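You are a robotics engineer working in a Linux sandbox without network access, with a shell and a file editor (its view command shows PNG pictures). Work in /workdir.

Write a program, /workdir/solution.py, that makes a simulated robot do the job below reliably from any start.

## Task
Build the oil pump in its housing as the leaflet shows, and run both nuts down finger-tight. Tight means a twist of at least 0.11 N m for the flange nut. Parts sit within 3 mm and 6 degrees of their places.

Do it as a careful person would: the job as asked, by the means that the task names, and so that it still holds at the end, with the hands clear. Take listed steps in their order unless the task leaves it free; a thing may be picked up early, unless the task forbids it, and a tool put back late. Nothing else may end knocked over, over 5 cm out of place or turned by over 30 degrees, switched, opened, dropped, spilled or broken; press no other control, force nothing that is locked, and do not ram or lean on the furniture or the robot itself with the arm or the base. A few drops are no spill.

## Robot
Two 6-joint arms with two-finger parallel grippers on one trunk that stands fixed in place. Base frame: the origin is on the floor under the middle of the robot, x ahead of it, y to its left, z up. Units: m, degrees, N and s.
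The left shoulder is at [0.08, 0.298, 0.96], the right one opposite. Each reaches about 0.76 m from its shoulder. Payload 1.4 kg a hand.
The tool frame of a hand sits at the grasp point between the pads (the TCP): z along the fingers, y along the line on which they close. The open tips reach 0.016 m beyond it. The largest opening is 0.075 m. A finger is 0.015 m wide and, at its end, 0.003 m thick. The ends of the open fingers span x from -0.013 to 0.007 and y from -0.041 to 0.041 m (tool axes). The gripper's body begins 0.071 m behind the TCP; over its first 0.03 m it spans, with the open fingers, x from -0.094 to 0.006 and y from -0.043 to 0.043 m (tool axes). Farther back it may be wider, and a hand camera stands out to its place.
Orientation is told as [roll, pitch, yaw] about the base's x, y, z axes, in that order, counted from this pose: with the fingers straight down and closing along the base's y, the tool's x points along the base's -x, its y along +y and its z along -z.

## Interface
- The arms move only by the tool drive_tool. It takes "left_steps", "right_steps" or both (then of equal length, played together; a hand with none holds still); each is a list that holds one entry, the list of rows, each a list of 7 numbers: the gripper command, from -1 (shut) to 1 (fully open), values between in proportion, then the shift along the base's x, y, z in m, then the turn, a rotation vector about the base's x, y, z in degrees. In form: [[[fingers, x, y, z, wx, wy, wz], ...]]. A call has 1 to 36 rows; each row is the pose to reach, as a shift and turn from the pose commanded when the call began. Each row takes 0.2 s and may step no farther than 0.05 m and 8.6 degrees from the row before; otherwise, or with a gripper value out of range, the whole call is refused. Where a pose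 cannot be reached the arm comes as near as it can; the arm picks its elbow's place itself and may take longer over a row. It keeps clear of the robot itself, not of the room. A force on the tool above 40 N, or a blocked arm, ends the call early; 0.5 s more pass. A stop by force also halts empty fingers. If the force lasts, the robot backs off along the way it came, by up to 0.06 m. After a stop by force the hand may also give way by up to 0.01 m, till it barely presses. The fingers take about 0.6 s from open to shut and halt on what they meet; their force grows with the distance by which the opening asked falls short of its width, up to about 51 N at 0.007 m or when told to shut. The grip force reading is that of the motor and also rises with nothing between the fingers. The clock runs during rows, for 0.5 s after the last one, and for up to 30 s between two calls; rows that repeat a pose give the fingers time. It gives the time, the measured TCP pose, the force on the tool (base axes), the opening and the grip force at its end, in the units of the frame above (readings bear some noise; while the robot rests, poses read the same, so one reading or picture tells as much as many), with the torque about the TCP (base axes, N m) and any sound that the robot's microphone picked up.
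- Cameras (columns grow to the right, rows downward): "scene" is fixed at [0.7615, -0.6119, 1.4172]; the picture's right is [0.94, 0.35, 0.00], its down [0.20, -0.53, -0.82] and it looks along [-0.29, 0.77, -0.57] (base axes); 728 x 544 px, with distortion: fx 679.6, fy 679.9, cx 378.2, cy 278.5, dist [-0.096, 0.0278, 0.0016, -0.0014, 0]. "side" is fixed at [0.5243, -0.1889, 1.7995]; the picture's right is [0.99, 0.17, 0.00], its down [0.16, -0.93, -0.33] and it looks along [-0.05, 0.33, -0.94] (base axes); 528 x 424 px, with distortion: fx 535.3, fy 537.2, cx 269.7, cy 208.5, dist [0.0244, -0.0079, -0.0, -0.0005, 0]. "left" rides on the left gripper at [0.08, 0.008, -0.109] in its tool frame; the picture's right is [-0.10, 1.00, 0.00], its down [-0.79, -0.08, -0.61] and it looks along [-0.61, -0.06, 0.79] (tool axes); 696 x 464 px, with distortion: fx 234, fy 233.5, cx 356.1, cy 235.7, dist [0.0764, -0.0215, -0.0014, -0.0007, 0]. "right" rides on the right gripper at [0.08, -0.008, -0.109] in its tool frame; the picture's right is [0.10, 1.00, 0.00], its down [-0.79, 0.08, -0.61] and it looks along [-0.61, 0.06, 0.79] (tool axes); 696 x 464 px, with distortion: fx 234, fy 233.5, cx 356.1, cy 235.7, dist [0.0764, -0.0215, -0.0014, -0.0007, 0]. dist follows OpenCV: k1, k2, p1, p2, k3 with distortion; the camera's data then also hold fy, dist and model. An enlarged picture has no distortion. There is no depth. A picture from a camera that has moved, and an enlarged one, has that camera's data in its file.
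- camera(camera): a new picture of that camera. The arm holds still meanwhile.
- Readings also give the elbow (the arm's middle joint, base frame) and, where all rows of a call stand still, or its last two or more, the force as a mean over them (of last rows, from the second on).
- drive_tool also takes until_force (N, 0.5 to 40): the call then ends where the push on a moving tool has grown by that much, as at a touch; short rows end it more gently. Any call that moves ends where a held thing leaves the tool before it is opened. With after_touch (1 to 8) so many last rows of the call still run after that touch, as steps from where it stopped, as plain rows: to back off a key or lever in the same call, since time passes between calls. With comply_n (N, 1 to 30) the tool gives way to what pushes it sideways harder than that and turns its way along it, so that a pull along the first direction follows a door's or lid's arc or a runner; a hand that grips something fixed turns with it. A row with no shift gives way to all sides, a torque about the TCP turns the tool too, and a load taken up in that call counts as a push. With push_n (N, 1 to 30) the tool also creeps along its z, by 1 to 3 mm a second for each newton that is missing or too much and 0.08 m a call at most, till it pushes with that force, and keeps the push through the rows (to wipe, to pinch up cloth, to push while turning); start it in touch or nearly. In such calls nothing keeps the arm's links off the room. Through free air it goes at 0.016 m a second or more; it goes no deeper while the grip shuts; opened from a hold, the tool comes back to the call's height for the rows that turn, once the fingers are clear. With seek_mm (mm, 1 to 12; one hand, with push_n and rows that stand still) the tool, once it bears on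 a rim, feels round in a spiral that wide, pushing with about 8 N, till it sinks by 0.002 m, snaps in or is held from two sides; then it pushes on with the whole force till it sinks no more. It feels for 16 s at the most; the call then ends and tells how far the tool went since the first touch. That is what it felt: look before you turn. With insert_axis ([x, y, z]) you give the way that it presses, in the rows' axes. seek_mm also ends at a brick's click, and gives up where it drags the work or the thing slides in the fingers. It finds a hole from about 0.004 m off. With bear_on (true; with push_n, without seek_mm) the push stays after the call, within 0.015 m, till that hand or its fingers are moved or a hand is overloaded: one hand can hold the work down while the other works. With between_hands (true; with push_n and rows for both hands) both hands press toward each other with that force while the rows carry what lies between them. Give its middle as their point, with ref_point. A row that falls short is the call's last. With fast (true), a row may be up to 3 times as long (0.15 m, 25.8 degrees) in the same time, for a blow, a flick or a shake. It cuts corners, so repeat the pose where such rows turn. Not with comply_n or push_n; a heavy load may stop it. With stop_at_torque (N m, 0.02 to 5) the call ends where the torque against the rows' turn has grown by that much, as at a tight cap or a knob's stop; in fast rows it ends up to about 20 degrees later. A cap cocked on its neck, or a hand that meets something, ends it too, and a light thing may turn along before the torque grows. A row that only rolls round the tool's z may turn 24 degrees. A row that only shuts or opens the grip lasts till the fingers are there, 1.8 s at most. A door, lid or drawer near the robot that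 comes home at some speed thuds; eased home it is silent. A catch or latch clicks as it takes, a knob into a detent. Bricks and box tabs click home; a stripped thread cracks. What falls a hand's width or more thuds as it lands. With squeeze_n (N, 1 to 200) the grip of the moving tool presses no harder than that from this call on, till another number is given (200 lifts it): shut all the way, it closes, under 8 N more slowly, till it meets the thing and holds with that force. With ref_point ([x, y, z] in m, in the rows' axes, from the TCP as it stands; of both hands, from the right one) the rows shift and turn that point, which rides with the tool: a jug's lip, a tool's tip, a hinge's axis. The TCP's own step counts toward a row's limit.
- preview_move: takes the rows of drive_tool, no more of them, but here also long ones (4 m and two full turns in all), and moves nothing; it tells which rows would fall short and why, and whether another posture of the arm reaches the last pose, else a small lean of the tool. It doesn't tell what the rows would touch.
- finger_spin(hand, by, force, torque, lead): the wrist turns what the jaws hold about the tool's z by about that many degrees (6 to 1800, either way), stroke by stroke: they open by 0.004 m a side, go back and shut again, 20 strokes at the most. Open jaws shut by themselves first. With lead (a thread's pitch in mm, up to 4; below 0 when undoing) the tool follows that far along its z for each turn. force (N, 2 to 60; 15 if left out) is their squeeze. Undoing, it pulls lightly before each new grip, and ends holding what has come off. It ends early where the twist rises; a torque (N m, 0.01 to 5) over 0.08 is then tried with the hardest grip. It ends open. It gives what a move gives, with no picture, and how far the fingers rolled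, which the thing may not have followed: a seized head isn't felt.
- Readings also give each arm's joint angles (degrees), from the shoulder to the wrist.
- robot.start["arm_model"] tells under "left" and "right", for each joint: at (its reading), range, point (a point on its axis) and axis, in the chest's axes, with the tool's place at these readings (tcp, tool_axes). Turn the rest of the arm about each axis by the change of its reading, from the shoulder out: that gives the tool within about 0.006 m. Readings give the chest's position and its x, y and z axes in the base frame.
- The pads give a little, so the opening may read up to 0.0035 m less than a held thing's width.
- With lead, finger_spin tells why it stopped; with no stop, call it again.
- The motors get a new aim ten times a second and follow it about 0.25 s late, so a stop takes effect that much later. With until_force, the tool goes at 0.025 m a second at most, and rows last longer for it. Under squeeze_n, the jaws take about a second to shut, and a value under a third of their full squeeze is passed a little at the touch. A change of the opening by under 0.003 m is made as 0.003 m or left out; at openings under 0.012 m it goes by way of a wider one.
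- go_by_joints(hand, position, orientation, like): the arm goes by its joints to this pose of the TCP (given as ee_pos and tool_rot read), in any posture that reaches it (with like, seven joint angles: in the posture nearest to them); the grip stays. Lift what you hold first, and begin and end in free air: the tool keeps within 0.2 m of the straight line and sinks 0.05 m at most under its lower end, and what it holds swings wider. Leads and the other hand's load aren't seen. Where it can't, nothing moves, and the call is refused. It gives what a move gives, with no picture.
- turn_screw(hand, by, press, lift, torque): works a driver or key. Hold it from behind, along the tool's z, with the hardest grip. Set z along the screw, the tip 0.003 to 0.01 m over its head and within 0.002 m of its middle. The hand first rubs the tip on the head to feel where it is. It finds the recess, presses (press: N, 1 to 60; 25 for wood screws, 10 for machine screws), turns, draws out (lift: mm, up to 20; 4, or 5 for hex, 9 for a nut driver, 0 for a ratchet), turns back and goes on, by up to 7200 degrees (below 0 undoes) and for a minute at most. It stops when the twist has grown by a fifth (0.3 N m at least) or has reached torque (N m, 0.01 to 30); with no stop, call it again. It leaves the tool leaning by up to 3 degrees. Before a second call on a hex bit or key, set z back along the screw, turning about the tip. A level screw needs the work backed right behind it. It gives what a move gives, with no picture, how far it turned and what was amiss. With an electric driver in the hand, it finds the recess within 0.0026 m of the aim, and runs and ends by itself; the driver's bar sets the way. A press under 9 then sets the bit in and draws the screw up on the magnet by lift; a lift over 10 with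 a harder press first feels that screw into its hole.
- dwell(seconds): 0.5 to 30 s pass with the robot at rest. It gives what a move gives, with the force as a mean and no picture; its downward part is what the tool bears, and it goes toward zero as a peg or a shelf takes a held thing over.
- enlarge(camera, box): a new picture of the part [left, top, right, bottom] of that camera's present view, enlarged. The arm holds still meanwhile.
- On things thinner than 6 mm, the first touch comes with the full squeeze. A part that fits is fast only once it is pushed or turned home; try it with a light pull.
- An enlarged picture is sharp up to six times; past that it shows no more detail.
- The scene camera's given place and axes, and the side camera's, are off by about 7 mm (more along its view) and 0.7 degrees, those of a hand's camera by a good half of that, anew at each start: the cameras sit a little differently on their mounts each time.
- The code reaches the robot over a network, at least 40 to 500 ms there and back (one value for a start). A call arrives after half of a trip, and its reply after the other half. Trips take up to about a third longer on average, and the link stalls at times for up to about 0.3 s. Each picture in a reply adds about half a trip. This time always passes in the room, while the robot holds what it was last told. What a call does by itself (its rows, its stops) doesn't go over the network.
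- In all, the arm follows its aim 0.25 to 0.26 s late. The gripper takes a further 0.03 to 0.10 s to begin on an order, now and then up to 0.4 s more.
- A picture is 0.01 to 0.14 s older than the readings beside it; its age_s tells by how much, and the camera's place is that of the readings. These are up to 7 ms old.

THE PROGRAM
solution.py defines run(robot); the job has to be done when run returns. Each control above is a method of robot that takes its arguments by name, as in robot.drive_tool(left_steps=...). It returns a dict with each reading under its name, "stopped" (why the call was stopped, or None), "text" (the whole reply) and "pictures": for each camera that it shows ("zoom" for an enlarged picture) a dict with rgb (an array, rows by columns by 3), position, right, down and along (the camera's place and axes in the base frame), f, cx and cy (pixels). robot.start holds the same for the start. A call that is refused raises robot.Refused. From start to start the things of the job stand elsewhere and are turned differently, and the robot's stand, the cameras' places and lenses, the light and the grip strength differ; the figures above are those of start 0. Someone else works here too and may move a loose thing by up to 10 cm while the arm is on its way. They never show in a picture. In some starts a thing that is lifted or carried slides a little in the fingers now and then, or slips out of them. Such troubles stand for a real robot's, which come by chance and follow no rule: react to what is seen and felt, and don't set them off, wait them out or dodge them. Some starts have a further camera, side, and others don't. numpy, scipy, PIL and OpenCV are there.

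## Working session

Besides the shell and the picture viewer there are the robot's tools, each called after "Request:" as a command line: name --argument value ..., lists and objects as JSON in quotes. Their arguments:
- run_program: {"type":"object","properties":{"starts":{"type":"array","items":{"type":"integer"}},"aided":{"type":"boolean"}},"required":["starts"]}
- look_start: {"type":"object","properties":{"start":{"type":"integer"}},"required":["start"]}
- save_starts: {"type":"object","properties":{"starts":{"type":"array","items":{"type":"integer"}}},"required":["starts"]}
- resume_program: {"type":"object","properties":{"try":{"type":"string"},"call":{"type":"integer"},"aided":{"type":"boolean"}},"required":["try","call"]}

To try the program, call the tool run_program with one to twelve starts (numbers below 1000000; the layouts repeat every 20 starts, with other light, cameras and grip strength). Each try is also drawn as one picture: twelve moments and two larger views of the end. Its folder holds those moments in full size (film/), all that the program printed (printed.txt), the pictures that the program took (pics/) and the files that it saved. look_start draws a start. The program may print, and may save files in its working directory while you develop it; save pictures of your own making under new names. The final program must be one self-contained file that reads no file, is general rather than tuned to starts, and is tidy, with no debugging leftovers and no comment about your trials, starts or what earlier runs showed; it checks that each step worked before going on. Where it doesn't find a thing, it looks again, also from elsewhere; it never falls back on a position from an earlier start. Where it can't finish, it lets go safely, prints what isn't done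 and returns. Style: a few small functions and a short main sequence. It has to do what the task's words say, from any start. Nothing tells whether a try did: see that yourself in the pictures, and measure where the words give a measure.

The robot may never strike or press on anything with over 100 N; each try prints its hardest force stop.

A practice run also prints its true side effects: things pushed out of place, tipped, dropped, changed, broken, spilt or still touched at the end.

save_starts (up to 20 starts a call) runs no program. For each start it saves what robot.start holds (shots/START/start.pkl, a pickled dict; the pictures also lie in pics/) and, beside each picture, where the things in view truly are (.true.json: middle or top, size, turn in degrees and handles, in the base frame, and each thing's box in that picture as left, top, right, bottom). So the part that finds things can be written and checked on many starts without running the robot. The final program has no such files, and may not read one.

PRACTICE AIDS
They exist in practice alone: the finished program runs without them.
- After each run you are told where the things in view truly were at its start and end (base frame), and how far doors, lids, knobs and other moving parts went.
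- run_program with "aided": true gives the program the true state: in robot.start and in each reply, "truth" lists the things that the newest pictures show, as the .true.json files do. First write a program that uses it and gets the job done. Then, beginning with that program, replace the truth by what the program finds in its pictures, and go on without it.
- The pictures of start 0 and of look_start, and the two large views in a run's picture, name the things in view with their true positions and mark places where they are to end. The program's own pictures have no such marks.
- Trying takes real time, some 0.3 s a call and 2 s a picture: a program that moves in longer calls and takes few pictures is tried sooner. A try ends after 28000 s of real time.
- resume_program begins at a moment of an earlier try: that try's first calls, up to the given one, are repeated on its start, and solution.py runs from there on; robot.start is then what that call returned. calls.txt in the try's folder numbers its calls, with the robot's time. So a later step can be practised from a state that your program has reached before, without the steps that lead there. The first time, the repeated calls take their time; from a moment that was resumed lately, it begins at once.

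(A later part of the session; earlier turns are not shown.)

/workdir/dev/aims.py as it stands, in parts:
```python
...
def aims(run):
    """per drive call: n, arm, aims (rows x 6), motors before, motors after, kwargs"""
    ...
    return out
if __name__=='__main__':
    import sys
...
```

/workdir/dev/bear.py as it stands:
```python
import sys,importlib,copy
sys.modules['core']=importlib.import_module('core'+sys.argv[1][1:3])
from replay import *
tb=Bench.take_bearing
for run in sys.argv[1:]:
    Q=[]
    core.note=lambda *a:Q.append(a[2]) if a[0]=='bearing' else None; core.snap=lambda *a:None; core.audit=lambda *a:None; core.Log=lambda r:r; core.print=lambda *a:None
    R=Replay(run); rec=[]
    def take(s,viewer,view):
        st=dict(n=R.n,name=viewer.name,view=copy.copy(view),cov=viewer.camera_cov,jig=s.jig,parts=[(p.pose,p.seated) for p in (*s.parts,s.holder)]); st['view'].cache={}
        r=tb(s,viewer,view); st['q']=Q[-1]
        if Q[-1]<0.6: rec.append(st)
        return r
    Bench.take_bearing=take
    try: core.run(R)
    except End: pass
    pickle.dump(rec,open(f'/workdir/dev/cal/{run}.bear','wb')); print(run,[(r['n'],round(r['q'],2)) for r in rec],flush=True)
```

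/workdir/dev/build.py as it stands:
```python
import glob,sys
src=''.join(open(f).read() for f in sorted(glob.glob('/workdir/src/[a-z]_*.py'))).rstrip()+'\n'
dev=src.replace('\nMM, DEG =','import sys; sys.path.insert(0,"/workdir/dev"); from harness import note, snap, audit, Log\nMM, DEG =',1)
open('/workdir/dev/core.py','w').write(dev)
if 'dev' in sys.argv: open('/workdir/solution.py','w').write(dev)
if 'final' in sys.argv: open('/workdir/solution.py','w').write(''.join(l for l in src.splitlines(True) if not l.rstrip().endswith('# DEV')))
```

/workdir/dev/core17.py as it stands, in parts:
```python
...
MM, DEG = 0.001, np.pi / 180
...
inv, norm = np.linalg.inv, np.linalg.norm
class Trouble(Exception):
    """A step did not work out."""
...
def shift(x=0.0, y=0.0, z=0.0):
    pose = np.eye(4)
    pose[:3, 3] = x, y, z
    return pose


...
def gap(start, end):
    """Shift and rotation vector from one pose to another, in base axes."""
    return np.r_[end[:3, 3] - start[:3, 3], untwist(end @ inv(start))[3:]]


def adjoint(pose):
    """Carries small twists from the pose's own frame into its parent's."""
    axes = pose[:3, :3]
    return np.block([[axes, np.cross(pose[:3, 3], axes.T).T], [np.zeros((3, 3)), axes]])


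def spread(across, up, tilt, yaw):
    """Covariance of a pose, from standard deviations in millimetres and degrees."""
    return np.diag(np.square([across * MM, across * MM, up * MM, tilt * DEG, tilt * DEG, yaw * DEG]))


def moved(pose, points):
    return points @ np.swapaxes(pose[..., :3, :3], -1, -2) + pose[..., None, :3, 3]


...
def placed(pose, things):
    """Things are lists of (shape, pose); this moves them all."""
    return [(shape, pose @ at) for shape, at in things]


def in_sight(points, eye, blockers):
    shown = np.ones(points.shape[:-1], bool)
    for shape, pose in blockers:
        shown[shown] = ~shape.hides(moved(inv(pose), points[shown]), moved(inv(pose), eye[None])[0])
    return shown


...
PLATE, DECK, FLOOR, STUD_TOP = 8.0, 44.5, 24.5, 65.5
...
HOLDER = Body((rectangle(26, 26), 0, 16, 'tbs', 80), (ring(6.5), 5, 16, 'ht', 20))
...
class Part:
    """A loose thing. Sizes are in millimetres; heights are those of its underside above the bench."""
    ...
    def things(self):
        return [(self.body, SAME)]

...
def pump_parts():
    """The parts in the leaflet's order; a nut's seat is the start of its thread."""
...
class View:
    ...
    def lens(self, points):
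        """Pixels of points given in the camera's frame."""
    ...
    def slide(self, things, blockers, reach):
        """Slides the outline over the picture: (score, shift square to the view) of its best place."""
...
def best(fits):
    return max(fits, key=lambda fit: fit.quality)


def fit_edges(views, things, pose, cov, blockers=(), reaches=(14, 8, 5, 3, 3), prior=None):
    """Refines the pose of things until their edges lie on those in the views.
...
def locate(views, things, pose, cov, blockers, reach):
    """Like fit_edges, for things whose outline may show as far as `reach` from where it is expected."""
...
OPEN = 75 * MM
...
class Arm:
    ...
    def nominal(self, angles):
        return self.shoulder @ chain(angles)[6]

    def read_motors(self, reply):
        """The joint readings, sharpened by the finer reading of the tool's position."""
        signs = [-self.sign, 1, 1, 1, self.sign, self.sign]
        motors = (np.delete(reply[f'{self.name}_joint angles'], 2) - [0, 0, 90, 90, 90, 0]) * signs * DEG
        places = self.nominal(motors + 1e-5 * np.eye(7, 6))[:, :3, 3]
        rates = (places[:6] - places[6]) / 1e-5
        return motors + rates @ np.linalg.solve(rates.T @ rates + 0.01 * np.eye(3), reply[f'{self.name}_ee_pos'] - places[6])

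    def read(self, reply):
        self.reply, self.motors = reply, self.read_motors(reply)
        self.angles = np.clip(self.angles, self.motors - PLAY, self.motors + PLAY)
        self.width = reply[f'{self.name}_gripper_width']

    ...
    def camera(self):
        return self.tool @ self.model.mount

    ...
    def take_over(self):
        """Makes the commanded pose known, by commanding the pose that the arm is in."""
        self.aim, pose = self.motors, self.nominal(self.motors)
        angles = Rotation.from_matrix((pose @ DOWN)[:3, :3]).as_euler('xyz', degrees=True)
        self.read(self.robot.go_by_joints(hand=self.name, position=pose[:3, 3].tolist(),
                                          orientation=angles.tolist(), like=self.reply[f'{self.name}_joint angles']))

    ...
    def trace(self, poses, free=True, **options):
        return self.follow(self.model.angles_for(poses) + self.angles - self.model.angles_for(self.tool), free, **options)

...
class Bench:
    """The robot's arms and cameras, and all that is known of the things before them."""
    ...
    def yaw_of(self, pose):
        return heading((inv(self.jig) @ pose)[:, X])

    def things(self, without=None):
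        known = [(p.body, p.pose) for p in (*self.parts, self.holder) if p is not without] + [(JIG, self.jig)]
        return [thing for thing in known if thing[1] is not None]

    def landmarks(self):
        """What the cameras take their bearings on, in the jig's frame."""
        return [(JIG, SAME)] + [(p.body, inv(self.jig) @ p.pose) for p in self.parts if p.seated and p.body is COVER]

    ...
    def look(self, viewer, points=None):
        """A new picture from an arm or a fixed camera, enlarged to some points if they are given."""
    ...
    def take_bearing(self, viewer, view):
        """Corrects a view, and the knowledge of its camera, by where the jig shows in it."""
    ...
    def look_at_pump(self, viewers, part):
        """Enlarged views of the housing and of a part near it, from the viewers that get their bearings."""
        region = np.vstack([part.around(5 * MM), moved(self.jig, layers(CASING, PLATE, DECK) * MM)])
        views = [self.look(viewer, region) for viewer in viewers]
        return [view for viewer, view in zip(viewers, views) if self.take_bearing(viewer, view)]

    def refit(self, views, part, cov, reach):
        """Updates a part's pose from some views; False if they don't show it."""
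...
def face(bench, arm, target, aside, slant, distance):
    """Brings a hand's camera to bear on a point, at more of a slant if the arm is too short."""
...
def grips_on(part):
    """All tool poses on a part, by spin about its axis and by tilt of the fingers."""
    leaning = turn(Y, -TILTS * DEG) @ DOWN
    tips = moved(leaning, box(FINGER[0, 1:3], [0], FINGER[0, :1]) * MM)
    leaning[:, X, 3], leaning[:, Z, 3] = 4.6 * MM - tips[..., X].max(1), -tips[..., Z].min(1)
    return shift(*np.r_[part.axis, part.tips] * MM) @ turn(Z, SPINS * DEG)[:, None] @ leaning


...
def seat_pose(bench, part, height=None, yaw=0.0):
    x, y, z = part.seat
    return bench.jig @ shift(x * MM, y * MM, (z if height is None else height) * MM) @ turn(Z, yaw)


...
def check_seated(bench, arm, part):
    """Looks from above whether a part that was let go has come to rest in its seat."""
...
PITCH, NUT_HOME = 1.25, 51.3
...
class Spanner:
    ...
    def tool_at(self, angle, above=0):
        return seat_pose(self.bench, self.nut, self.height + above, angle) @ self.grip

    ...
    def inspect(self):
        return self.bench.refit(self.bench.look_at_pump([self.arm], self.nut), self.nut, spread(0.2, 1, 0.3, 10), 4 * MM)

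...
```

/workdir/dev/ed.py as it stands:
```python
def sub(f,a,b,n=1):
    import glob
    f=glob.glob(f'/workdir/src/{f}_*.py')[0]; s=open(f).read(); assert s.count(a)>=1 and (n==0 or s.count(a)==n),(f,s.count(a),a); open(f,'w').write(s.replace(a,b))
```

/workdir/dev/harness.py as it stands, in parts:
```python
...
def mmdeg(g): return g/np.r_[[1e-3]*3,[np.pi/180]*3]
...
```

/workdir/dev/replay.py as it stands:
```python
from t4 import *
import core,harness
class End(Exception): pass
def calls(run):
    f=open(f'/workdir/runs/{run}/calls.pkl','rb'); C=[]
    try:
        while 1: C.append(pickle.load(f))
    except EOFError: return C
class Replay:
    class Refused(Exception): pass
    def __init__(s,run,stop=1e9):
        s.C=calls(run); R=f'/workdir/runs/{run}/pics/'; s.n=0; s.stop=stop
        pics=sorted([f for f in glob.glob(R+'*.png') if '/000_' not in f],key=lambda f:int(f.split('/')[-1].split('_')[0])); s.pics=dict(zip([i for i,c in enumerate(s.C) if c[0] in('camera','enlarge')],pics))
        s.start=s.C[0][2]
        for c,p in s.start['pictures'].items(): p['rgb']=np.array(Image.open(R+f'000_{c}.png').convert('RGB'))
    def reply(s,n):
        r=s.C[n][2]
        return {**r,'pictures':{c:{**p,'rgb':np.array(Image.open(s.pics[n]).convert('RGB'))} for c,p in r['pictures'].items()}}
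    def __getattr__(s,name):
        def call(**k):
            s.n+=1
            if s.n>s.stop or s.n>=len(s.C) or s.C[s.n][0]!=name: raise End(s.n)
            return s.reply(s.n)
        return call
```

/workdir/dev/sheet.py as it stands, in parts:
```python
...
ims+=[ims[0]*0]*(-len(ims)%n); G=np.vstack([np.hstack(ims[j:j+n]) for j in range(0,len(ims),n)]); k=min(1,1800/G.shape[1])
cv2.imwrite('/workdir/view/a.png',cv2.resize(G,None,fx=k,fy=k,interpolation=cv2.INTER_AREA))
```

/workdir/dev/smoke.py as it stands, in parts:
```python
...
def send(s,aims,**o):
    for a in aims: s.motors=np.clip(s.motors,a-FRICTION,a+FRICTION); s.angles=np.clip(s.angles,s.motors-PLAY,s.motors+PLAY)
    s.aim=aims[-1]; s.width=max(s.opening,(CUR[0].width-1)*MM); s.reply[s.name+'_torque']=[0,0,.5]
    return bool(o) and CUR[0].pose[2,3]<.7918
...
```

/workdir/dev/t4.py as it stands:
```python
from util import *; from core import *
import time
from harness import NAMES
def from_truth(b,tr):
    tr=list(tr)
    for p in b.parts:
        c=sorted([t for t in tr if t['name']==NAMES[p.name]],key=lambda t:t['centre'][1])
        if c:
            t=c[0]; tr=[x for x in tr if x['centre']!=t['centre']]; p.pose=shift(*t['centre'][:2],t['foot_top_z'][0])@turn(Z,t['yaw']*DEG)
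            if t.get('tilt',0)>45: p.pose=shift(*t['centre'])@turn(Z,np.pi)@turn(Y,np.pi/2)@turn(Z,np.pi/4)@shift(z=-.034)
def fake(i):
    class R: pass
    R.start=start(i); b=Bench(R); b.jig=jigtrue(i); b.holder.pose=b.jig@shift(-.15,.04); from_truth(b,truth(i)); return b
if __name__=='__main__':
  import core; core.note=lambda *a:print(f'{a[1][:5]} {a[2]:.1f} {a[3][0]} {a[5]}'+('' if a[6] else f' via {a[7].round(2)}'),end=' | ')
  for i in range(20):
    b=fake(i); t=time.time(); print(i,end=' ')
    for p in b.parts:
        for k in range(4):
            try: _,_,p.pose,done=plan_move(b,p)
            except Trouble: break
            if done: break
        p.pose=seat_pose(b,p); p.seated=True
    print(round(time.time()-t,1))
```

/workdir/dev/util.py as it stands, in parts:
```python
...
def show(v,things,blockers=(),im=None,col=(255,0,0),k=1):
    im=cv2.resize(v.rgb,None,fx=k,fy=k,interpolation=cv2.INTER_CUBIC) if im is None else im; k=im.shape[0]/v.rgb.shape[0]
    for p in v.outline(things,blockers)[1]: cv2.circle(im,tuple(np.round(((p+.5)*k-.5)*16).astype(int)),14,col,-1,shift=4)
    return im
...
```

```bash
cd /workdir/dev; export OMP_NUM_THREADS=1 OPENBLAS_NUM_THREADS=1; (python bear.py 017_start34 017_start40 > /tmp/c0 2>&1 &  python bear.py 017_start38 017_start47 > /tmp/c1 2>&1; wait); cat /tmp/c0 /tmp/c1
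cat > bear2.py <<'EOF'
import sys,importlib,pickle,glob,cv2
import core17; sys.modules['core']=core17
from core17 import *
from util import show
import harness
def bench_of(st):
    b=Bench.__new__(Bench); b.parts,b.holder=pump_parts(),Part('holder',HOLDER,'wood',90); b.jig=st['jig']
    for p,(pose,s) in zip((*b.parts,b.holder),st['parts']): p.pose,p.seated=pose,s
    return b
def fits(st):
    self=bench_of(st); view=st['view']
    blockers = [thing for thing in self.things() if thing[0] not in dict(self.landmarks())]
    at_jig = adjoint(shift(*-self.jig[:3, 3]) @ view.pose)
    cov = 4 * at_jig @ st['cov'] @ at_jig.T
    reach = np.clip(3 * np.sqrt(np.trace(cov[:3, :3])), 0.01, 0.08)
    start = shift(*view.slide(placed(self.jig, self.landmarks()), blockers, reach)[1]) @ self.jig
    L=self.landmarks(); W=cov+spread(2,2,0.5,0.5)
    F=[fit_edges([view], L, start, cov, blockers, (12, 8, 5, 3, 2), self.jig),
       fit_edges([view], L, start, W, blockers, (12, 8, 5, 3, 2), self.jig),
       fit_edges([view], L, start, W, blockers, (30,20,12, 8, 5, 3, 2), self.jig),
       locate([view], L, self.jig, W, blockers, reach)]
    F.append(locate([view], L, F[-1].pose, W, blockers, reach))
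    return F,self,blockers
if __name__=='__main__':
    ims=[]
    for f in sorted(glob.glob('cal/*.bear')):
        S=pickle.load(open(f,'rb')); S=[s for s in S if s['q']<0.52]
        for st in S[::max(1,len(S)//5)]:
            F,b,bl=fits(st); print(f[4:-5],st['n'],[round(x.quality,2) for x in F],harness.mmdeg(gap(b.jig,best(F).pose)))
            ims.append((best(F).quality,cv2.putText(cv2.resize(show(st['view'],placed(best(F).pose,b.landmarks()),bl),(696,464))[::-1,::-1,::-1].copy(),f'{f[4:-5]} {st["n"]} {best(F).quality:.2f}',(5,18),0,0.6,(0,255,255),2)))
    ims=[i for q,i in sorted(ims,key=lambda x:x[0])][:18:3]
    cv2.imwrite('/workdir/view/a.png',np.vstack([np.hstack(ims[:3]),np.hstack(ims[3:])]))
EOF
python bear2.py
```

```text
017_start34 [(63, 0.45), (541, 0.57), (643, 0.27), (648, 0.32), (653, 0.2), (659, 0.26), (665, 0.25), (671, 0.25), (676, 0.26), (687, 0.35), (695, 0.28), (703, 0.25), (714, 0.2), (719, 0.23), (724, 0.23), (731, 0.24), (737, 0.24), (746, 0.23), (752, 0.28), (762, 0.2), (768, 0.26), (775, 0.24), (797, 0.59)]
017_start40 [(123, 0.0), (278, 0.0), (446, 0.26), (474, 0.41), (702, 0.6), (730, 0.6), (791, 0.58), (796, 0.57), (801, 0.59), (812, 0.6), (822, 0.58), (832, 0.59), (838, 0.58), (849, 0.59)]
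017_start38 [(63, 0.43), (130, 0.0), (166, 0.27), (196, 0.44), (202, 0.48), (209, 0.5), (215, 0.51), (227, 0.27), (268, 0.3), (336, 0.35), (343, 0.6), (389, 0.45), (396, 0.59), (400, 0.34), (437, 0.58), (565, 0.58)]
017_start47 [(273, 0.0), (419, 0.6), (464, 0.0), (517, 0.59), (539, 0.6), (544, 0.59), (549, 0.56), (559, 0.58), (564, 0.58), (569, 0.59), (574, 0.57), (579, 0.56), (586, 0.59), (634, 0.55)]
017_start32 431 [0.15, 0.91, 0.4, 0.2, 0.5] [-6.94  0.53  1.38  0.02  0.17 -0.  ]
017_start32 946 [0.19, 0.45, 0.5, 0.4, 0.56] [-5.86 -1.51  3.91 -0.1  -0.8  -0.79]
017_start32 1023 [0.23, 0.33, 0.33, 0.34, 0.49] [-6.71 -1.4   4.3  -0.08 -0.82 -0.45]
017_start32 1096 [0.48, 0.55, 0.54, 0.56, 0.61] [ 2.26  3.46 -0.82  0.13 -0.02 -0.3 ]
017_start32 1206 [0.49, 0.48, 0.49, 0.48, 0.57] [ 1.25  4.52 -0.43  0.26 -0.02 -0.08]
017_start32 1313 [0.22, 0.37, 0.42, 0.4, 0.61] [-4.48 -1.59  3.09 -0.25 -0.56 -0.33]
017_start34 63 [0.45, 0.68, 0.89, 0.68, 0.9] [-6.17 -5.1  -1.58 -0.11  1.18 -0.65]
017_start34 659 [0.26, 0.72, 0.71, 0.72, 0.72] [-5.08 -1.94  2.27  0.07 -0.16 -0.36]
017_start34 687 [0.35, 0.7, 0.7, 0.71, 0.71] [-3.84 -2.96  2.54  0.11 -0.3  -0.53]
017_start34 719 [0.23, 0.73, 0.72, 0.74, 0.73] [-5.07 -2.39  2.28  0.09 -0.13 -0.42]
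017_start34 746 [0.23, 0.67, 0.67, 0.69, 0.71] [-4.3  -2.58  2.3   0.15 -0.32 -0.42]
017_start34 775 [0.24, 0.72, 0.72, 0.73, 0.74] [-4.95 -3.3   2.41  0.07 -0.22 -0.41]
017_start38 63 [0.43, 0.49, 0.52, 0.52, 0.69] [-11.11   5.69  -6.72   0.19   1.87   0.82]
017_start38 166 [0.27, 0.7, 0.7, 0.67, 0.9] [  6.94 -11.84  -6.64   0.67  -0.13  -0.79]
017_start38 202 [0.48, 0.85, 0.86, 0.84, 0.88] [ 2.97 -6.33 -1.91 -0.07 -0.1  -0.39]
017_start38 215 [0.51, 0.87, 0.87, 0.84, 0.9] [ 1.72 -6.31 -3.38 -0.11  0.19 -0.35]
017_start38 268 [0.3, 0.62, 0.62, 0.62, 0.77] [  5.25 -10.29  -4.78   0.52   0.01  -0.78]
017_start38 389 [0.45, 0.58, 0.59, 0.6, 0.78] [  5.67 -11.89  -5.55   0.18   0.08  -0.93]
017_start39 650 [0.51, 0.54, 0.57, 0.56, 0.58] [ 1.15  0.96  0.11 -0.3  -0.35 -0.06]
017_start39 708 [0.44, 0.51, 0.56, 0.57, 0.56] [ 0.04 -0.16 -0.23 -0.13 -0.22 -0.32]
017_start39 718 [0.51, 0.52, 0.54, 0.55, 0.55] [ 0.62 -0.41  0.04 -0.14 -0.31 -0.25]
017_start39 728 [0.45, 0.53, 0.53, 0.54, 0.53] [ 0.22 -0.02 -0.19 -0.18 -0.26 -0.27]
017_start39 754 [0.52, 0.52, 0.53, 0.55, 0.56] [ 0.55 -0.72 -0.47 -0.25 -0.3  -0.32]
017_start39 784 [0.45, 0.58, 0.58, 0.58, 0.58] [ 0.92  2.96 -0.29 -0.08 -0.19 -0.04]
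017_start39 808 [0.42, 0.5, 0.58, 0.58, 0.59] [ 1.01  2.9  -0.37 -0.08 -0.26 -0.12]
017_start40 123 [0.0, 0.0, 0.0, 0.0, 0.0] [ 0.  0.  0.  0. -0. -0.]
017_start40 278 [0.0, 0.0, 0.0, 0.0, 0.0] [ 0.  0.  0.  0. -0. -0.]
017_start40 446 [0.26, 0.21, 0.3, 0.81, 0.8] [-0.32  0.85 -0.74 -0.34  0.31  0.02]
017_start40 474 [0.41, 0.17, 0.34, 0.72, 0.73] [-0.68  1.06 -0.51 -0.43  0.21  0.11]
017_start47 273 [0.0, 0.0, 0.0, 0.0, 0.0] [ 0.  0.  0.  0. -0. -0.]
017_start47 464 [0.0, 0.0, 0.0, 0.0, 0.0] [ 0.  0.  0. -0. -0. -0.]
```

View /workdir/view/a.png

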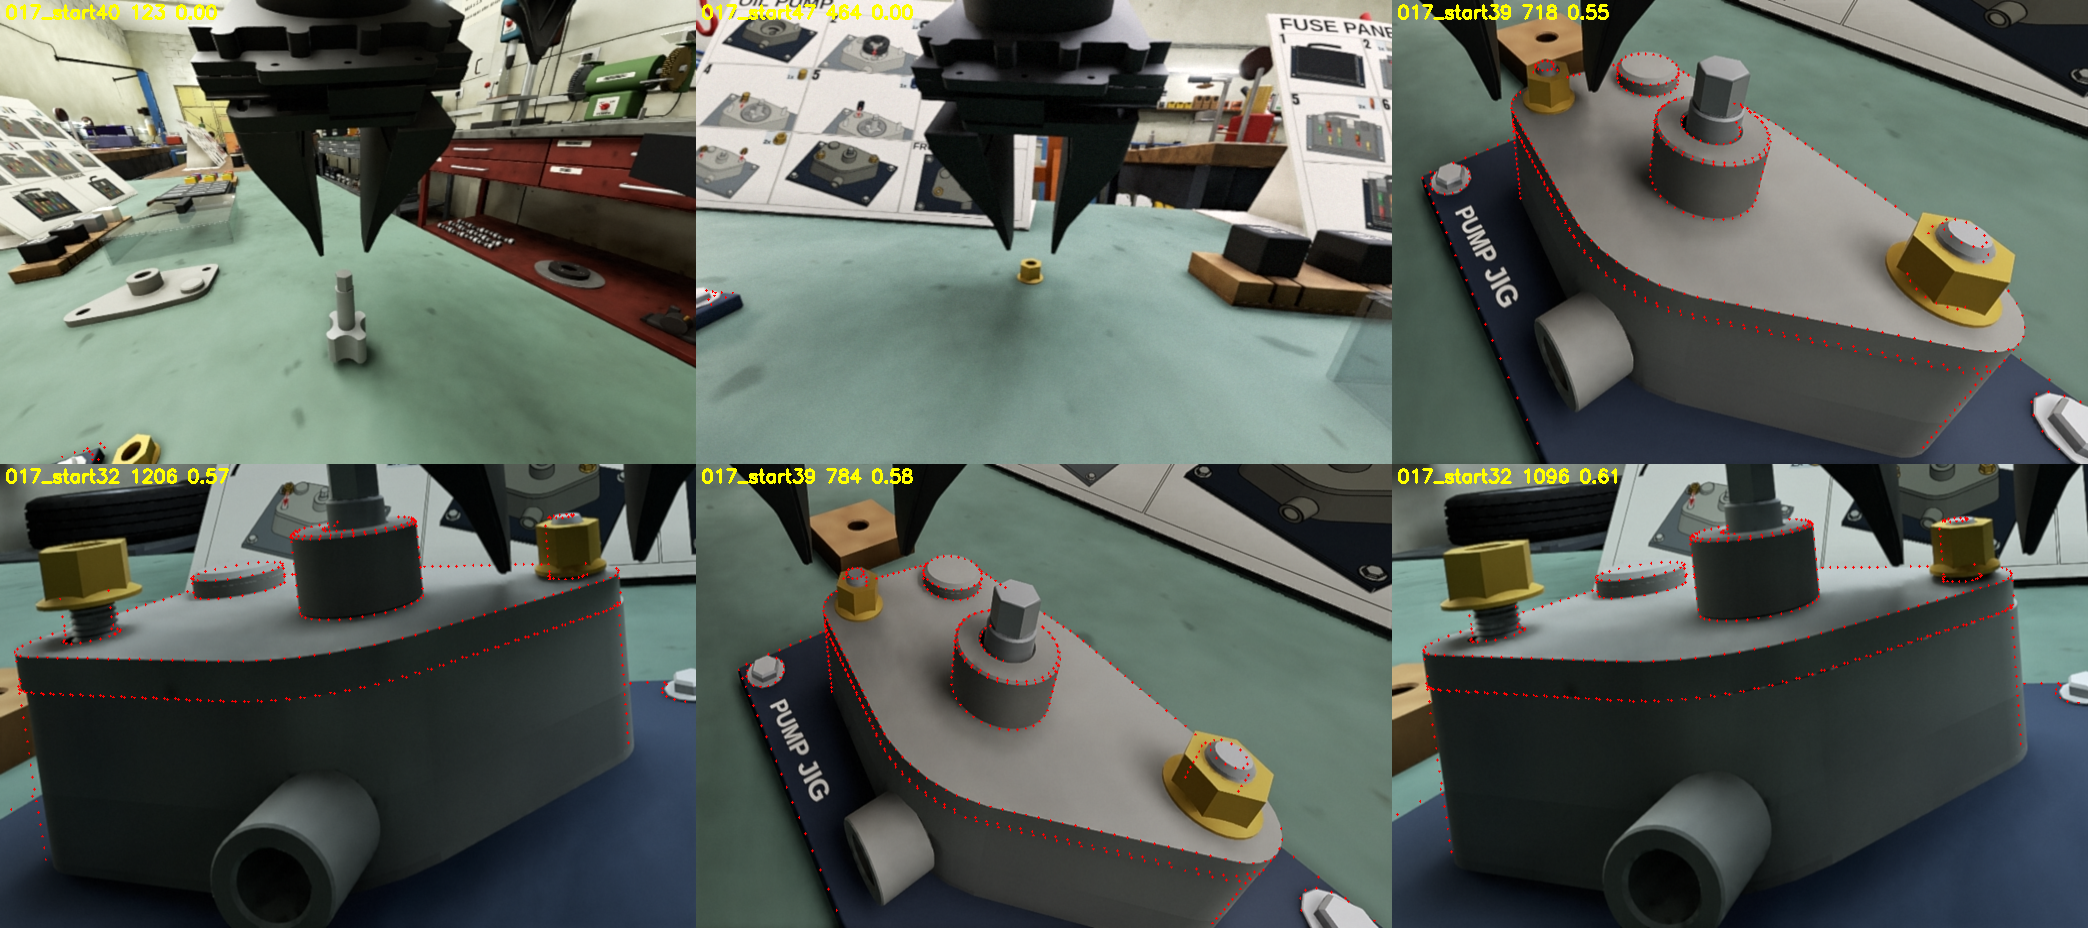

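```bash
cd /workdir/dev; grep -vE "vote|spots|AT " ../runs/017_start32/log.txt | awk -F'[][ ]' '$2>=1135 && $2<=1195' | cut -c1-260; cat aims.py; python aims.py 017_start32 1172 1186
```

```text
[1135 1873] bearing left 0.4658 [ 0.51  2.15 -0.17  0.14  0.01  0.22]
[1135 1873] refit first nut [] [ 0.  0.  0. -0. -0.  0.]
[1136 1875] lag 0.2575
[1137 1876] lag 0.138
[1138 1878] lag 0.0956
[1139 1879] lag 0.1053
[1140 1881] lag 0.1252
[1141 1882] lag 0.0588
[1142 1884] lag 0.1464
[1143 1885] lag 0.0847
[1144 1887] lag 0.1254
[1145 1888] lag 0.1325
[1146 1890] lag 0.104
[1147 1891] lag 0.2663
[1149 1897] stroke 53.8548 94.2358 0.1441 0.012
[1151 1904] lag 0.6926
[1152 1904] bearing left 0.223 [ 0.89  3.22  2.42  0.32 -0.46  0.26]
[1152 1904] refit first nut [] [ 0.  0.  0.  0. -0.  0.]
[1153 1906] lag 0.6321
[1154 1907] lag 0.239
[1155 1908] lag 0.6181
[1156 1910] lag 0.6529
[1157 1912] lag 0.2766
[1158 1913] lag 0.2766
[1159 1915] lag 0.1699
[1160 1916] lag 0.3125
[1161 1918] lag 0.2339
[1162 1919] lag 0.4136
[1163 1921] lag 0.1669
[1164 1922] lag 0.3188
[1166 1928] TEXT drive_tool stopped in row 13 (left hand): the torque grew by the amount asked; the commanded pose is now the measured one ['stopped in row 13 (left hand): the torque grew by the amount asked; the commanded pose is now the measured one']
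[1167 1929] tighten 2 48.3029 [0.11, -0.25, 0.08] 0.0146
[1168 1930] tighten 4 46.7349 [0.16, 0.03, 0.15] 0.0146
[1169 1931] tighten 6 44.8748 [0.12, 0.13, 0.1] 0.0146
[1170 1932] tighten 8 42.5196 [-0.02, -0.23, 0.13] 0.0146
[1171 1934] tighten 10 40.6183 [0.04, -0.17, 0.1] 0.0146
[1172 1935] tighten 12 38.7027 [0.04, -0.15, 0.1] 0.0146
[1173 1936] tighten 14 36.9111 [0.0, -0.03, 0.13] 0.0146
[1174 1937] tighten 16 34.7201 [-0.03, -0.11, 0.1] 0.0146
[1174 1937] stroke 53.5281 120.0663 34.7201 0.0146
[1176 1941] lag 5.2144
[1177 1942] TROUBLE the left arm is held up
[1178 1950] lag 4.9105
[1179 1951] TROUBLE the left arm is held up
[1183 1951] bearing left 0.6391 [-1.51 -1.91 -0.35 -0.2   0.13 -0.06]
[1183 1951] bearing right 0.7592 [-0.31 -0.09 -0.03  0.   -0.    0.03]
[1183 1951] strokes 9.5218 0 120 6 48
[1184 1958] TEXT drive_tool None ["left hand out of reach, approached as far as the arm can: row 23 (row 23: the arm can't take that pose from this posture; short by 0.011 m and 1.0 degrees)"]
[1184 1958] lag 21.9105
[1185 1959] TEXT drive_tool None ["left hand out of reach, approached as far as the arm can: row 1 (row 1: the arm can't take that pose from this posture; short by 0.026 m and 5.0 degrees)"]
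[1185 1959] TROUBLE the left arm is held up
[1186 1966] lag 3.5984
[1186 1966] travel left 0.855 [-0.37 -2.71  0.05 -1.46  2.7  -0.5 ]
[1192 1968] bearing left 0.6465 [ 1.88  1.67 -0.43  0.06 -0.04  0.19]
[1192 1968] bearing right 0.7541 [-0.14 -0.07 -0.01 -0.02 -0.02  0.03]
[1192 1968] strokes 9.5193 0 120 6 48
[1193 1977] lag 0.8532
[1193 1977] travel left 0.855 [ 2.29 -1.4   6.63 -0.04 -1.21  0.36]
[1194 1977] bearing left 0.1796 [ 0.35  2.79  1.24  0.21 -0.16  0.22]
[1194 1977] refit first nut [] [ 0.  0.  0.  0.  0. -0.]
[1195 1979] lag 0.424
from replay import *
def aims(run):
    """per drive call: n, arm, aims (rows x 6), motors before, motors after, kwargs"""
    C=calls(run); R=Replay(run); A={n:Arm(R,n) for n in('left','right')}; out=[]
    for i,(name,k,r) in enumerate(C):
        if isinstance(r,str): continue
        if name=='go_by_joints': a=A[k['hand']]; a.aim=a.motors; a.read(r)
        if name=='drive_tool':
            n='left' if 'left_steps' in k else 'right'; a=A[n]; P=a.nominal(a.aim); m0=a.motors
            q=np.array([solve_joints(inv(a.shoulder)@shift(*P[:3,3])@twist(np.array(s[1:])*[1,1,1,DEG,DEG,DEG])@shift(*-P[:3,3])@P) for s in k[n+'_steps'][0]])
            q0=a.aim; a.read(r); a.aim=a.motors if r['stopped'] else q[-1]; out.append((i,n,q,m0,a.motors,q0,r))
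    return out
if __name__=='__main__':
    import sys
    for i,n,q,m0,m1,q0,r in aims(sys.argv[1]):
        if int(sys.argv[2])<=i<=int(sys.argv[3]): print(i,n[0],len(q),'aim-m0',(q[-2]-m0)/DEG,'moved',(m1-m0)/DEG,'aim-m1',(q[-2]-m1)/DEG)
1172 l 2 aim-m0 [ 1.24  2.59 -3.63  4.47 -6.47 -6.72] moved [ 0.39  0.24 -0.6   0.81 -1.71 -1.6 ] aim-m1 [ 0.85  2.36 -3.03  3.66 -4.77 -5.12]
1173 l 2 aim-m0 [ 1.22  2.69 -3.84  4.74 -6.42 -6.92] moved [ 0.37  0.14 -0.12  0.08 -1.6  -1.5 ] aim-m1 [ 0.85  2.56 -3.72  4.66 -4.82 -5.42]
1174 l 2 aim-m0 [ 1.21  2.93 -4.61  5.85 -6.44 -7.25] moved [ 0.43  0.35 -0.75  0.93 -1.89 -1.9 ] aim-m1 [ 0.78  2.58 -3.86  4.93 -4.55 -5.35]
1175 l 3 aim-m0 [ 0.05 -0.07 -0.19  0.53 -0.81 -0.17] moved [-0.27 -0.2   0.94 -1.77  2.28  3.51] aim-m1 [ 0.32  0.13 -1.13  2.3  -3.09 -3.68]
1176 l 12 aim-m0 [-12.84   5.48 -12.85  18.98  51.02  50.45] moved [-12.86   5.77 -15.    21.53  53.21  54.8 ] aim-m1 [ 0.02 -0.28  2.15 -2.56 -2.19 -4.35]Traceback (most recent call last):
  File "/workdir/dev/aims.py", line 16, in <module>
    if int(sys.argv[2])<=i<=int(sys.argv[3]): print(i,n[0],len(q),'aim-m0',(q[-2]-m0)/DEG,'moved',(m1-m0)/DEG,'aim-m1',(q[-2]-m1)/DEG)
                                                                            ~^^^^
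IndexError: index -2 is out of bounds for axis 0 with size 1
```

```bash
cd /workdir/dev; sed -i 's/q\[-2\]/q[-min(2,len(q))]/g' aims.py; python aims.py 017_start32 1163 1171;  python aims.py 017_start32 1177 1187; cat > /tmp/x.py <<'EOF'
from aims import *
for run in sorted(os.listdir('/workdir/runs')):
    if not run.startswith('017'): continue
    A=aims(run)
    for k,(i,n,q,m0,m1,q0,r) in enumerate(A):
        if r['stopped'] and 'torque' in r['stopped']:
            j=k+1
            while len(A[j][2])==2: j+=1
            print(run,i,j-k-1,'T',[A[x][6][n+'_torque'][2] for x in range(k,j+1)],'open: aim-m1',((A[j][2][-1]-A[j][4])/DEG).round(1))
EOF
PYTHONPATH=. python -c "import os;exec(open('/tmp/x.py').read())"
```

```text
1163 l 4 aim-m0 [ 1.13 -0.07 -0.19  0.28 -1.67  0.08] moved [ 0.78 -0.03 -0.01  0.01  0.   -0.  ] aim-m1 [ 0.35 -0.04 -0.18  0.27 -1.67  0.08]
1164 l 4 aim-m0 [-1.04 -0.07 -0.19  0.27 -1.89  0.08] moved [-0.77  0.02  0.   -0.01  0.    0.  ] aim-m1 [-0.27 -0.09 -0.19  0.28 -1.89  0.08]
1165 l 3 aim-m0 [-0.   -0.07 -0.19  0.57 -0.82  0.38] moved [ 0.06 -0.    0.04  0.72  0.28 -0.18] aim-m1 [-0.06 -0.07 -0.23 -0.15 -1.11  0.56]
1166 l 20 aim-m0 [  20.59   -8.37   19.51  -20.99  -90.39 -124.09] moved [ 12.73 -22.11  49.72 -60.75 -55.38 -76.42] aim-m1 [  7.86  13.74 -30.21  39.75 -35.01 -47.67]
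1167 l 2 aim-m0 [ 0.8   1.95 -1.78  1.76 -3.19 -2.3 ] moved [-0.23  0.01 -0.1   0.1   2.09  2.2 ] aim-m1 [ 1.04  1.94 -1.68  1.67 -5.28 -4.5 ]
1168 l 2 aim-m0 [ 1.44  2.12 -2.12  2.25 -7.03 -6.19] moved [ 0.44  0.05 -0.02 -0.   -1.79 -1.4 ] aim-m1 [ 1.01  2.07 -2.1   2.26 -5.24 -4.78]
1169 l 2 aim-m0 [ 1.41  2.28 -2.62  2.94 -6.97 -6.49] moved [ 0.4   0.09 -0.07  0.02 -1.7  -1.5 ] aim-m1 [ 1.01  2.19 -2.55  2.92 -5.27 -4.99]
1170 l 2 aim-m0 [ 1.4   2.44 -3.13  3.7  -6.99 -6.71] moved [ 0.53  0.2  -0.25  0.17 -2.19 -1.9 ] aim-m1 [ 0.88  2.24 -2.89  3.54 -4.8  -4.8 ]
1171 l 2 aim-m0 [ 1.26  2.51 -3.55  4.42 -6.5  -6.55] moved [ 0.4   0.23 -0.65  0.93 -1.7  -1.6 ] aim-m1 [ 0.86  2.29 -2.9   3.49 -4.8  -4.95]
1177 l 1 aim-m0 [ 0.18 -0.    0.   -0.05 -0.1  -0.07] moved [-0.2   0.28 -2.46  2.64  1.81  3.89] aim-m1 [ 0.38 -0.28  2.46 -2.69 -1.91 -3.96]
1178 l 33 aim-m0 [ 75.29 -51.91  24.53  46.52 -48.64 -76.72] moved [ 73.9  -52.3   25.36  43.18 -44.7  -71.1 ] aim-m1 [ 1.38  0.39 -0.82  3.34 -3.94 -5.62]
1179 l 1 aim-m0 [-0.18 -0.    0.   -0.05  0.1   0.07] moved [-0.84  0.15  0.57 -1.28  2.48  3.81] aim-m1 [ 0.66 -0.15 -0.57  1.23 -2.38 -3.74]
1184 l 30 aim-m0 [-74.73  67.17 -57.01  -5.45  49.39  90.5 ] moved [-73.69  73.26 -79.86  13.75  50.01  95.9 ] aim-m1 [ -1.04  -6.09  22.86 -19.2   -0.63  -5.4 ]
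1185 l 1 aim-m0 [ 0.18 -0.    0.   -0.05 -0.1  -0.07] moved [-0.08 -0.2   3.25 -0.41  0.51  0.38] aim-m1 [ 0.26  0.2  -3.25  0.36 -0.61 -0.45]
1186 l 28 aim-m0 [  75.96  -72.83   75.35  -10.    -57.   -105.76] moved [  76.    -73.34   77.32  -13.65  -55.9  -104.99] aim-m1 [-0.04  0.51 -1.97  3.65 -1.1  -0.77]
1187 l 3 aim-m0 [-0.11  0.03 -0.29  0.04 -0.67 -0.18] moved [ 0.03 -0.26  1.62 -1.91  0.21 -0.  ] aim-m1 [-0.13  0.29 -1.91  1.95 -0.88 -0.18]Traceback (most recent call last):
  File "<string>", line 1, in <module>
    import os;exec(open('/tmp/x.py').read())
              ~~~~^^^^^^^^^^^^^^^^^^^^^^^^^^
  File "<string>", line 1, in <module>
    import os;exec(open('/tmp/x.py').read())
    ^^^^^^^^^^^^^^^^^^
  File "/workdir/dev/aims.py", line 1, in <module>
    from replay import *
  File "/workdir/dev/replay.py", line 1, in <module>
    from t4 import *
  File "/workdir/dev/t4.py", line 1, in <module>
    from util import *; from core import *
    ^^^^^^^^^^^^^^^^^^
  File "/workdir/dev/util.py", line 1, in <module>
    import numpy as np, cv2, pickle, json, glob
ModuleNotFoundError: No module named 'cv2'
```

```bash
cd /workdir/runs; for r in */; do [ -f $r/log.txt ] && awk -v r=$r '/ plan /{p=$4" "$5} /shut /{s=$2} /TROUBLE.*left the tool/{printf "%s %s %s->%s; ", r,p,s,$2}' $r/log.txt; done; echo; grep -h TROUBLE 01[4-7]*/log.txt | cut -d']' -f2 | cut -c1-60 | sed 's/row [0-9]*//' | sort | uniq -c | sort -rn; cd ../dev; grep -n "TROUBLE" ../runs/017_start31/log.txt
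```

```text
015_start20/ outer rotor 144]->146]; 015_start20/ outer rotor 198]->204]; 015_start29/ outer rotor 143]->148]; 015_start29/ outer rotor 185]->190]; 017_start20/ outer rotor 132]->137]; 017_start20/ outer rotor 175]->180]; 017_start31/ outer rotor 141]->146]; 017_start35/ outer rotor 143]->145]; 
     20  TROUBLE the second nut is not where it was
     17  TROUBLE the outer rotor is not to be seen
     16  TROUBLE the inner rotor cannot be gripped where it is
      9  TROUBLE something has been moved
      7  TROUBLE the left arm is held up
      5  TROUBLE stopped in  (left hand): the held thing left t
      3  TROUBLE the fingers do not get round the first nut
      2  TROUBLE the fingers do not get round the second nut
      2  TROUBLE stopped in  (right hand): the held thing left 
      1  TROUBLE the inner rotor is not where it was
      1  TROUBLE the grip missed the first nut
      1  TROUBLE the fingers do not get round the cover
      1  TROUBLE stopped in  (left hand): the held thing left 
96:[73 146] TROUBLE stopped in row 9 (left hand): the held thing left the tool; the commanded pose is now the measured one
445:[311 585] TROUBLE the fingers do not get round the cover
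```

```bash
cd /workdir/dev; ./lg 017_start31 286 312; cat > /tmp/e1.py <<'EOF'
from ed import sub
# play as a fitted quantity
sub('d',"""FRICTION = np.array([0.55, 1.65, 1.0, 0.95, 0.85, 0.72]) * DEG
PLAY = np.array([0.18, 0, 0, 0.045, 0.1, 0.07]) * DEG""","""FRICTION = np.array([0.4, 1.65, 1.0, 0.92, 0.78, 0.67]) * DEG
PLAY = np.array([0.11, 0, 0, 0.03, 0.05, 0.04]) * DEG""")
sub('d',"""    load and their play. A state is the joints' angles and the part of their play that is taken up.""",
"""    load and their play. A state is the motors' angles and where the joints are in their play (-1 to 1).""")
sub('d',"0.02, 0.02, 1e-6, [0.4] * 6]","0.02, 0.02, 1e-6, 0.55 * PLAY + 1e-6]")
sub('d',"""        self.errors, self.expected = np.zeros((5, 6)), np.zeros((5, 6))
""","""        self.expected = np.vstack([np.zeros((4, 6)), PLAY])
        self.errors = self.expected.copy()
""")
sub('d',"""    def fitted_joints(self, state):""","""    @property
    def play(self):
        return self.errors[4]

    def fitted_joints(self, state):""")
sub('d',"+ self.errors[4] * state[1]","+ self.play * state[1]")
sub('d',"""        self.sightings = [s for s in self.sightings if norm(s[0][0] - state[0]) > 8 * DEG] + [(state, camera, cov)]
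""","""        \"\"\"Refits all unknowns with a new sighting, which replaces those from much the same state.\"\"\"
        self.sightings = [(old, *seen) for old, *seen in self.sightings
                          if norm(old[0] - state[0]) > 8 * DEG or old[1][0] * state[1][0] < 0]
        self.sightings.append((state, camera, cov))
""")
sub('d',"""        self.way, self.opening = np.zeros(6), OPEN
""","""        self.way, self.trail, self.opening, self.aim_known = np.zeros(6), np.zeros(6), OPEN, False
""")
sub('d',"""        self.angles = self.motors = self.aim = self.read_motors(robot.start)
        self.read(robot.start)
""","""        self.motors = self.aim = self.read_motors(robot.start)
""")
sub('d',"""inv(self.nominal(self.motors)) @ self.lens.pose)
""","""inv(self.nominal(self.motors)) @ self.lens.pose)
        self.read(robot.start)
""")
sub('d',"""        self.reply, self.motors = reply, self.read_motors(reply)
        self.angles = np.clip(self.angles, self.motors - PLAY, self.motors + PLAY)
        self.width = reply[f'{self.name}_gripper_width']

    @property
    def state(self):
        return self.angles, self.motors - self.angles
""","""        motors = self.read_motors(reply)
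        self.trail = np.clip(self.trail + (self.motors - motors) / np.maximum(self.model.play, 0.03 * DEG), -1, 1)
        self.reply, self.motors, self.width = reply, motors, reply[f'{self.name}_gripper_width']

    @property
    def state(self):
        return self.motors, self.trail

    @property
    def angles(self):
        return self.motors + self.model.play * self.trail
""")
sub('d',"return self.part is not None and self.width > 5 * MM","return self.part is not None and self.width > 5 * MM and self.reply[f'{self.name}_grip_force'] > 5")
sub('d',"""        self.aim, pose = self.motors, self.nominal(self.motors)
""","""        self.aim, self.aim_known, pose = self.motors, True, self.nominal(self.motors)
""")
sub('d',"""            self.aim = self.motors if stopped else chunk[-1]
""","""            self.aim = self.motors if stopped else chunk[-1]
            self.aim_known &= not stopped and 'out of reach' not in self.reply['text']
""")
sub('d',"""        steps = np.diff([self.angles, *path], axis=0)
""","""        if not self.aim_known:
            self.take_over()
        steps = np.diff([self.angles, *path], axis=0)
""")
sub('d',"""                self.send([self.angles])
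""","""                self.send([self.angles])
                self.aim_known = False
""")
sub('f',"""            arm.take_over()
""","""            arm.aim_known = False
""")
sub('g',"""    for arm in bench.arms:
        arm.take_over()
""","")
# bearings
sub('e',"""        cov = 4 * at_jig @ viewer.camera_cov @ at_jig.T
        reach = np.clip(3 * np.sqrt(np.trace(cov[:3, :3])), 0.01, 0.08)
        start = shift(*view.slide(placed(self.jig, self.landmarks()), blockers, reach)[1]) @ self.jig
        fit = fit_edges([view], self.landmarks(), start, cov, blockers, (12, 8, 5, 3, 2), self.jig)
""","""        cov = 4 * at_jig @ viewer.camera_cov @ at_jig.T + spread(3, 3, 0.6, 0.6)
        rough = locate([view], self.landmarks(), self.jig, cov, blockers, min(3 * np.sqrt(np.trace(cov[:3, :3])), 0.08))
        fit = fit_edges([view], self.landmarks(), rough.pose, cov, blockers, (12, 8, 5, 3, 2))
""")
sub('c',"if len(points) >= 12:","if len(points) >= 20:")
# hidden parts
sub('i','''    """Measures a part with the hand's own camera; `doubt` tells by how many millimetres it may be off."""
    view = bench.look(arm, part.around(4 * doubt * MM))
    if not bench.refit([view], part, spread(1, 0.5, 0.3, 3) * doubt ** 2, 4 * doubt * MM):
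        part.pose = None
        raise Trouble(f'the {part.name} is not where it was')
''','''    """Measures a part that may be `doubt` millimetres off against the hand; if the pump hides it, the pump instead."""
    if in_sight(moved(part.pose, part.body.skin), arm.camera[:3, 3], bench.things(part)).mean() < 0.5:
        bench.take_bearing(arm, bench.look(arm))
        return
    view = bench.look(arm, part.around(4 * doubt * MM))
    if not bench.refit([view], part, spread(1, 0.5, 0.3, 3) * doubt ** 2, 4 * doubt * MM):
        raise part.lost('is not where it was')
''')
sub('i',"raise Trouble(f'the fingers do not get round the {part.name}')","raise part.lost('does not get between the fingers')")
sub('i',"raise Trouble(f'the grip missed the {part.name}')","raise part.lost('was missed by the grip')")
sub('h',"""        part.pose = None
        raise Trouble(f'the {part.name} cannot be gripped where it is')""","""        raise part.lost('cannot be gripped where it is')""")
sub('b','''    def around(self, margin):''','''    def lost(self, why):
        """Forgets where the part is, so that it is looked for afresh, and gives the trouble to raise."""
        self.pose = None
        return Trouble(f'the {self.name} {why}')

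    def around(self, margin):''')
# tried grips count everywhere
sub('h',"""    for tried in bench.tried:
        take += 2 * np.exp(-norm((part.pose @ grips_on(part) - tried) * [2, 2, 2, 50], axis=(-2, -1)) ** 2)
""","")
sub('h',"""    return np.where((room > 0)""","""    for tried in part.tried:
        cost += 2 * np.exp(-norm((tools - tried) * [2, 2, 2, 50], axis=(-2, -1)) ** 2)
    return np.where((room > 0)""")
sub('i',"bench.tried.append(part.pose @ grip)","part.tried += part.pose @ grip,")
sub('e',"self.jig, self.tried = None, []","self.jig = None")
sub('b',"    seated: bool = False\n","    seated: bool = False\n    tried: tuple = ()  # tool poses of earlier goes at it\n")
sub('j',"""        self.arm.opening = self.OPENING
""","""        self.arm.opening = self.OPENING
        self.nut.tried += tuple(self.tool_at(np.linspace(0, self.span, 3)))
""")
sub('i','''def check_seated(bench, arm, part):
    """Looks from above whether a part that was let go has come to rest in its seat."""
    seat = part.pose
    for aside in 0, 40, -40:
        face(bench, arm, seat_pose(bench, part, DECK)[:3, 3], aside, 16, 0.26)
        views = bench.look_at_pump(bench.arms, part)
''','''def check_seated(bench, arm, part, height=None):
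    """Looks from above whether a part that was let go has come to rest in its seat."""
    seat = seat_pose(bench, part, height, bench.yaw_of(part.pose))
    for aside in 0, 40, -40:
        face(bench, arm, seat_pose(bench, part, DECK)[:3, 3], aside, 16, 0.26)
        views = bench.look_at_pump(bench.arms, part)
''')
sub('i',"""    part.pose = None
    return False
""","""    part.seated = False
    raise part.lost('is not seen in its seat')
""")
sub('j',"return tight and spanner.inspect() and spanner.height < NUT_HOME + 1","return tight and check_seated(bench, spanner.arm, nut, NUT_HOME - 1)")
EOF
PYTHONPATH=.:$PYTHONPATH python /tmp/e1.py && python build.py dev && cat smoke.py && python smoke.py 0 plan strokes 2>&1 | tail -20
```

```text
[291 545] bearing left 0.8377 [-0.75 -1.43 -0.81  0.04 -0.02 -0.05]
[291 545] bearing right 0.8835 [-0.25 -0.29 -0.61 -0.04  0.03  0.  ]
[291 545] plan cover 2.4568 left 36 42 True [0.52 0.03 0.79]
[292 557] lag 0.65
[292 557] travel left 0.84 [ 0.15 -1.43 -1.33 -0.08  0.09 -0.36]
[295 557] bearing left 0.8611 [ 1.4   2.13 -0.93  0.1  -0.02  0.17]
[296 557] refit cover [0.9] [ 0.25 -1.09 -0.07 -0.36 -0.04 -0.07]
[297 561] lag 0.3627
[299 564] refit cover [0.85] [-0.23 -0.64  0.1  -0.07  0.1  -0.07]
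[300 567] lag 0.3736
[301 568] lag 0.2958
[302 570] lag 0.346
[303 572] lag 0.2968
[304 573] lag 0.305
[305 575] lag 0.292
[306 576] lag 0.3422
[307 578] lag 0.1925
[308 580] lag 0.2452
[309 581] lag 0.1901
[310 583] lag 0.2976
[311 585] lag 0.1928
[311 585] at grip [-0.04 -2.47  1.84 -0.11 -0.15 -0.24]
[311 585] TROUBLE the fingers do not get round the cover
from t4 import *
import core,sys
def send(s,aims,**o):
    for a in aims: s.motors=np.clip(s.motors,a-FRICTION,a+FRICTION); s.angles=np.clip(s.angles,s.motors-PLAY,s.motors+PLAY)
    s.aim=aims[-1]; s.width=max(s.opening,(CUR[0].width-1)*MM); s.reply[s.name+'_torque']=[0,0,.5]
    return bool(o) and CUR[0].pose[2,3]<.7918
Arm.send=send; Arm.take_over=lambda s:0
Bench.refit=lambda *a:True; Bench.take_bearing=lambda *a:True; core.forget_moved=lambda *a:False
CUR=[pump_parts()[0]]
def sv(b,p):
    CUR[0]=p
    if p.pose is None: p.pose=p.goal
core.survey=sv; sd=core.set_down
def sd2(b,a,g): a.part.goal=g; sd(b,a,g)
core.set_down=sd2
core.note=lambda *a:print(*map(__import__('harness').fmt,a)) if a[0] in sys.argv[2:] else 0
b=fake(int(sys.argv[1])); R=b.robot; R.camera=lambda camera:R.start; R.enlarge=lambda camera,box:dict(pictures=dict(zoom=R.start['pictures'][camera])); R.Refused=KeyboardInterrupt
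for p in b.parts: persist(b,bring,p)
for p in b.parts[-2:]: persist(b,run_down,p)
    for p in b.parts: persist(b,bring,p)
                      ~~~~~~~^^^^^^^^^^^
  File "/workdir/dev/core.py", line 1556, in persist
    stand_back(bench)
    ~~~~~~~~~~^^^^^^^
  File "/workdir/dev/core.py", line 1547, in stand_back
    go_home(bench, arm)
    ~~~~~~~^^^^^^^^^^^^
  File "/workdir/dev/core.py", line 1007, in go_home
    travel(bench, arm, home_pose(arm))
    ~~~~~~^^^^^^^^^^^^^^^^^^^^^^^^^^^^
  File "/workdir/dev/core.py", line 995, in travel
    arm.follow(np.array([*up, *across, *down]))
    ~~~~~~~~~~^^^^^^^^^^^^^^^^^^^^^^^^^^^^^^^^^
  File "/workdir/dev/core.py", line 806, in follow
    stopped = self.send([*aims, aims[-1], aims[-1], self.resting(path[-1])], **options)
  File "/workdir/dev/smoke.py", line 4, in send
    for a in aims: s.motors=np.clip(s.motors,a-FRICTION,a+FRICTION); s.angles=np.clip(s.angles,s.motors-PLAY,s.motors+PLAY)
                                                                     ^^^^^^^^
AttributeError: property 'angles' of 'Arm' object has no setter
```

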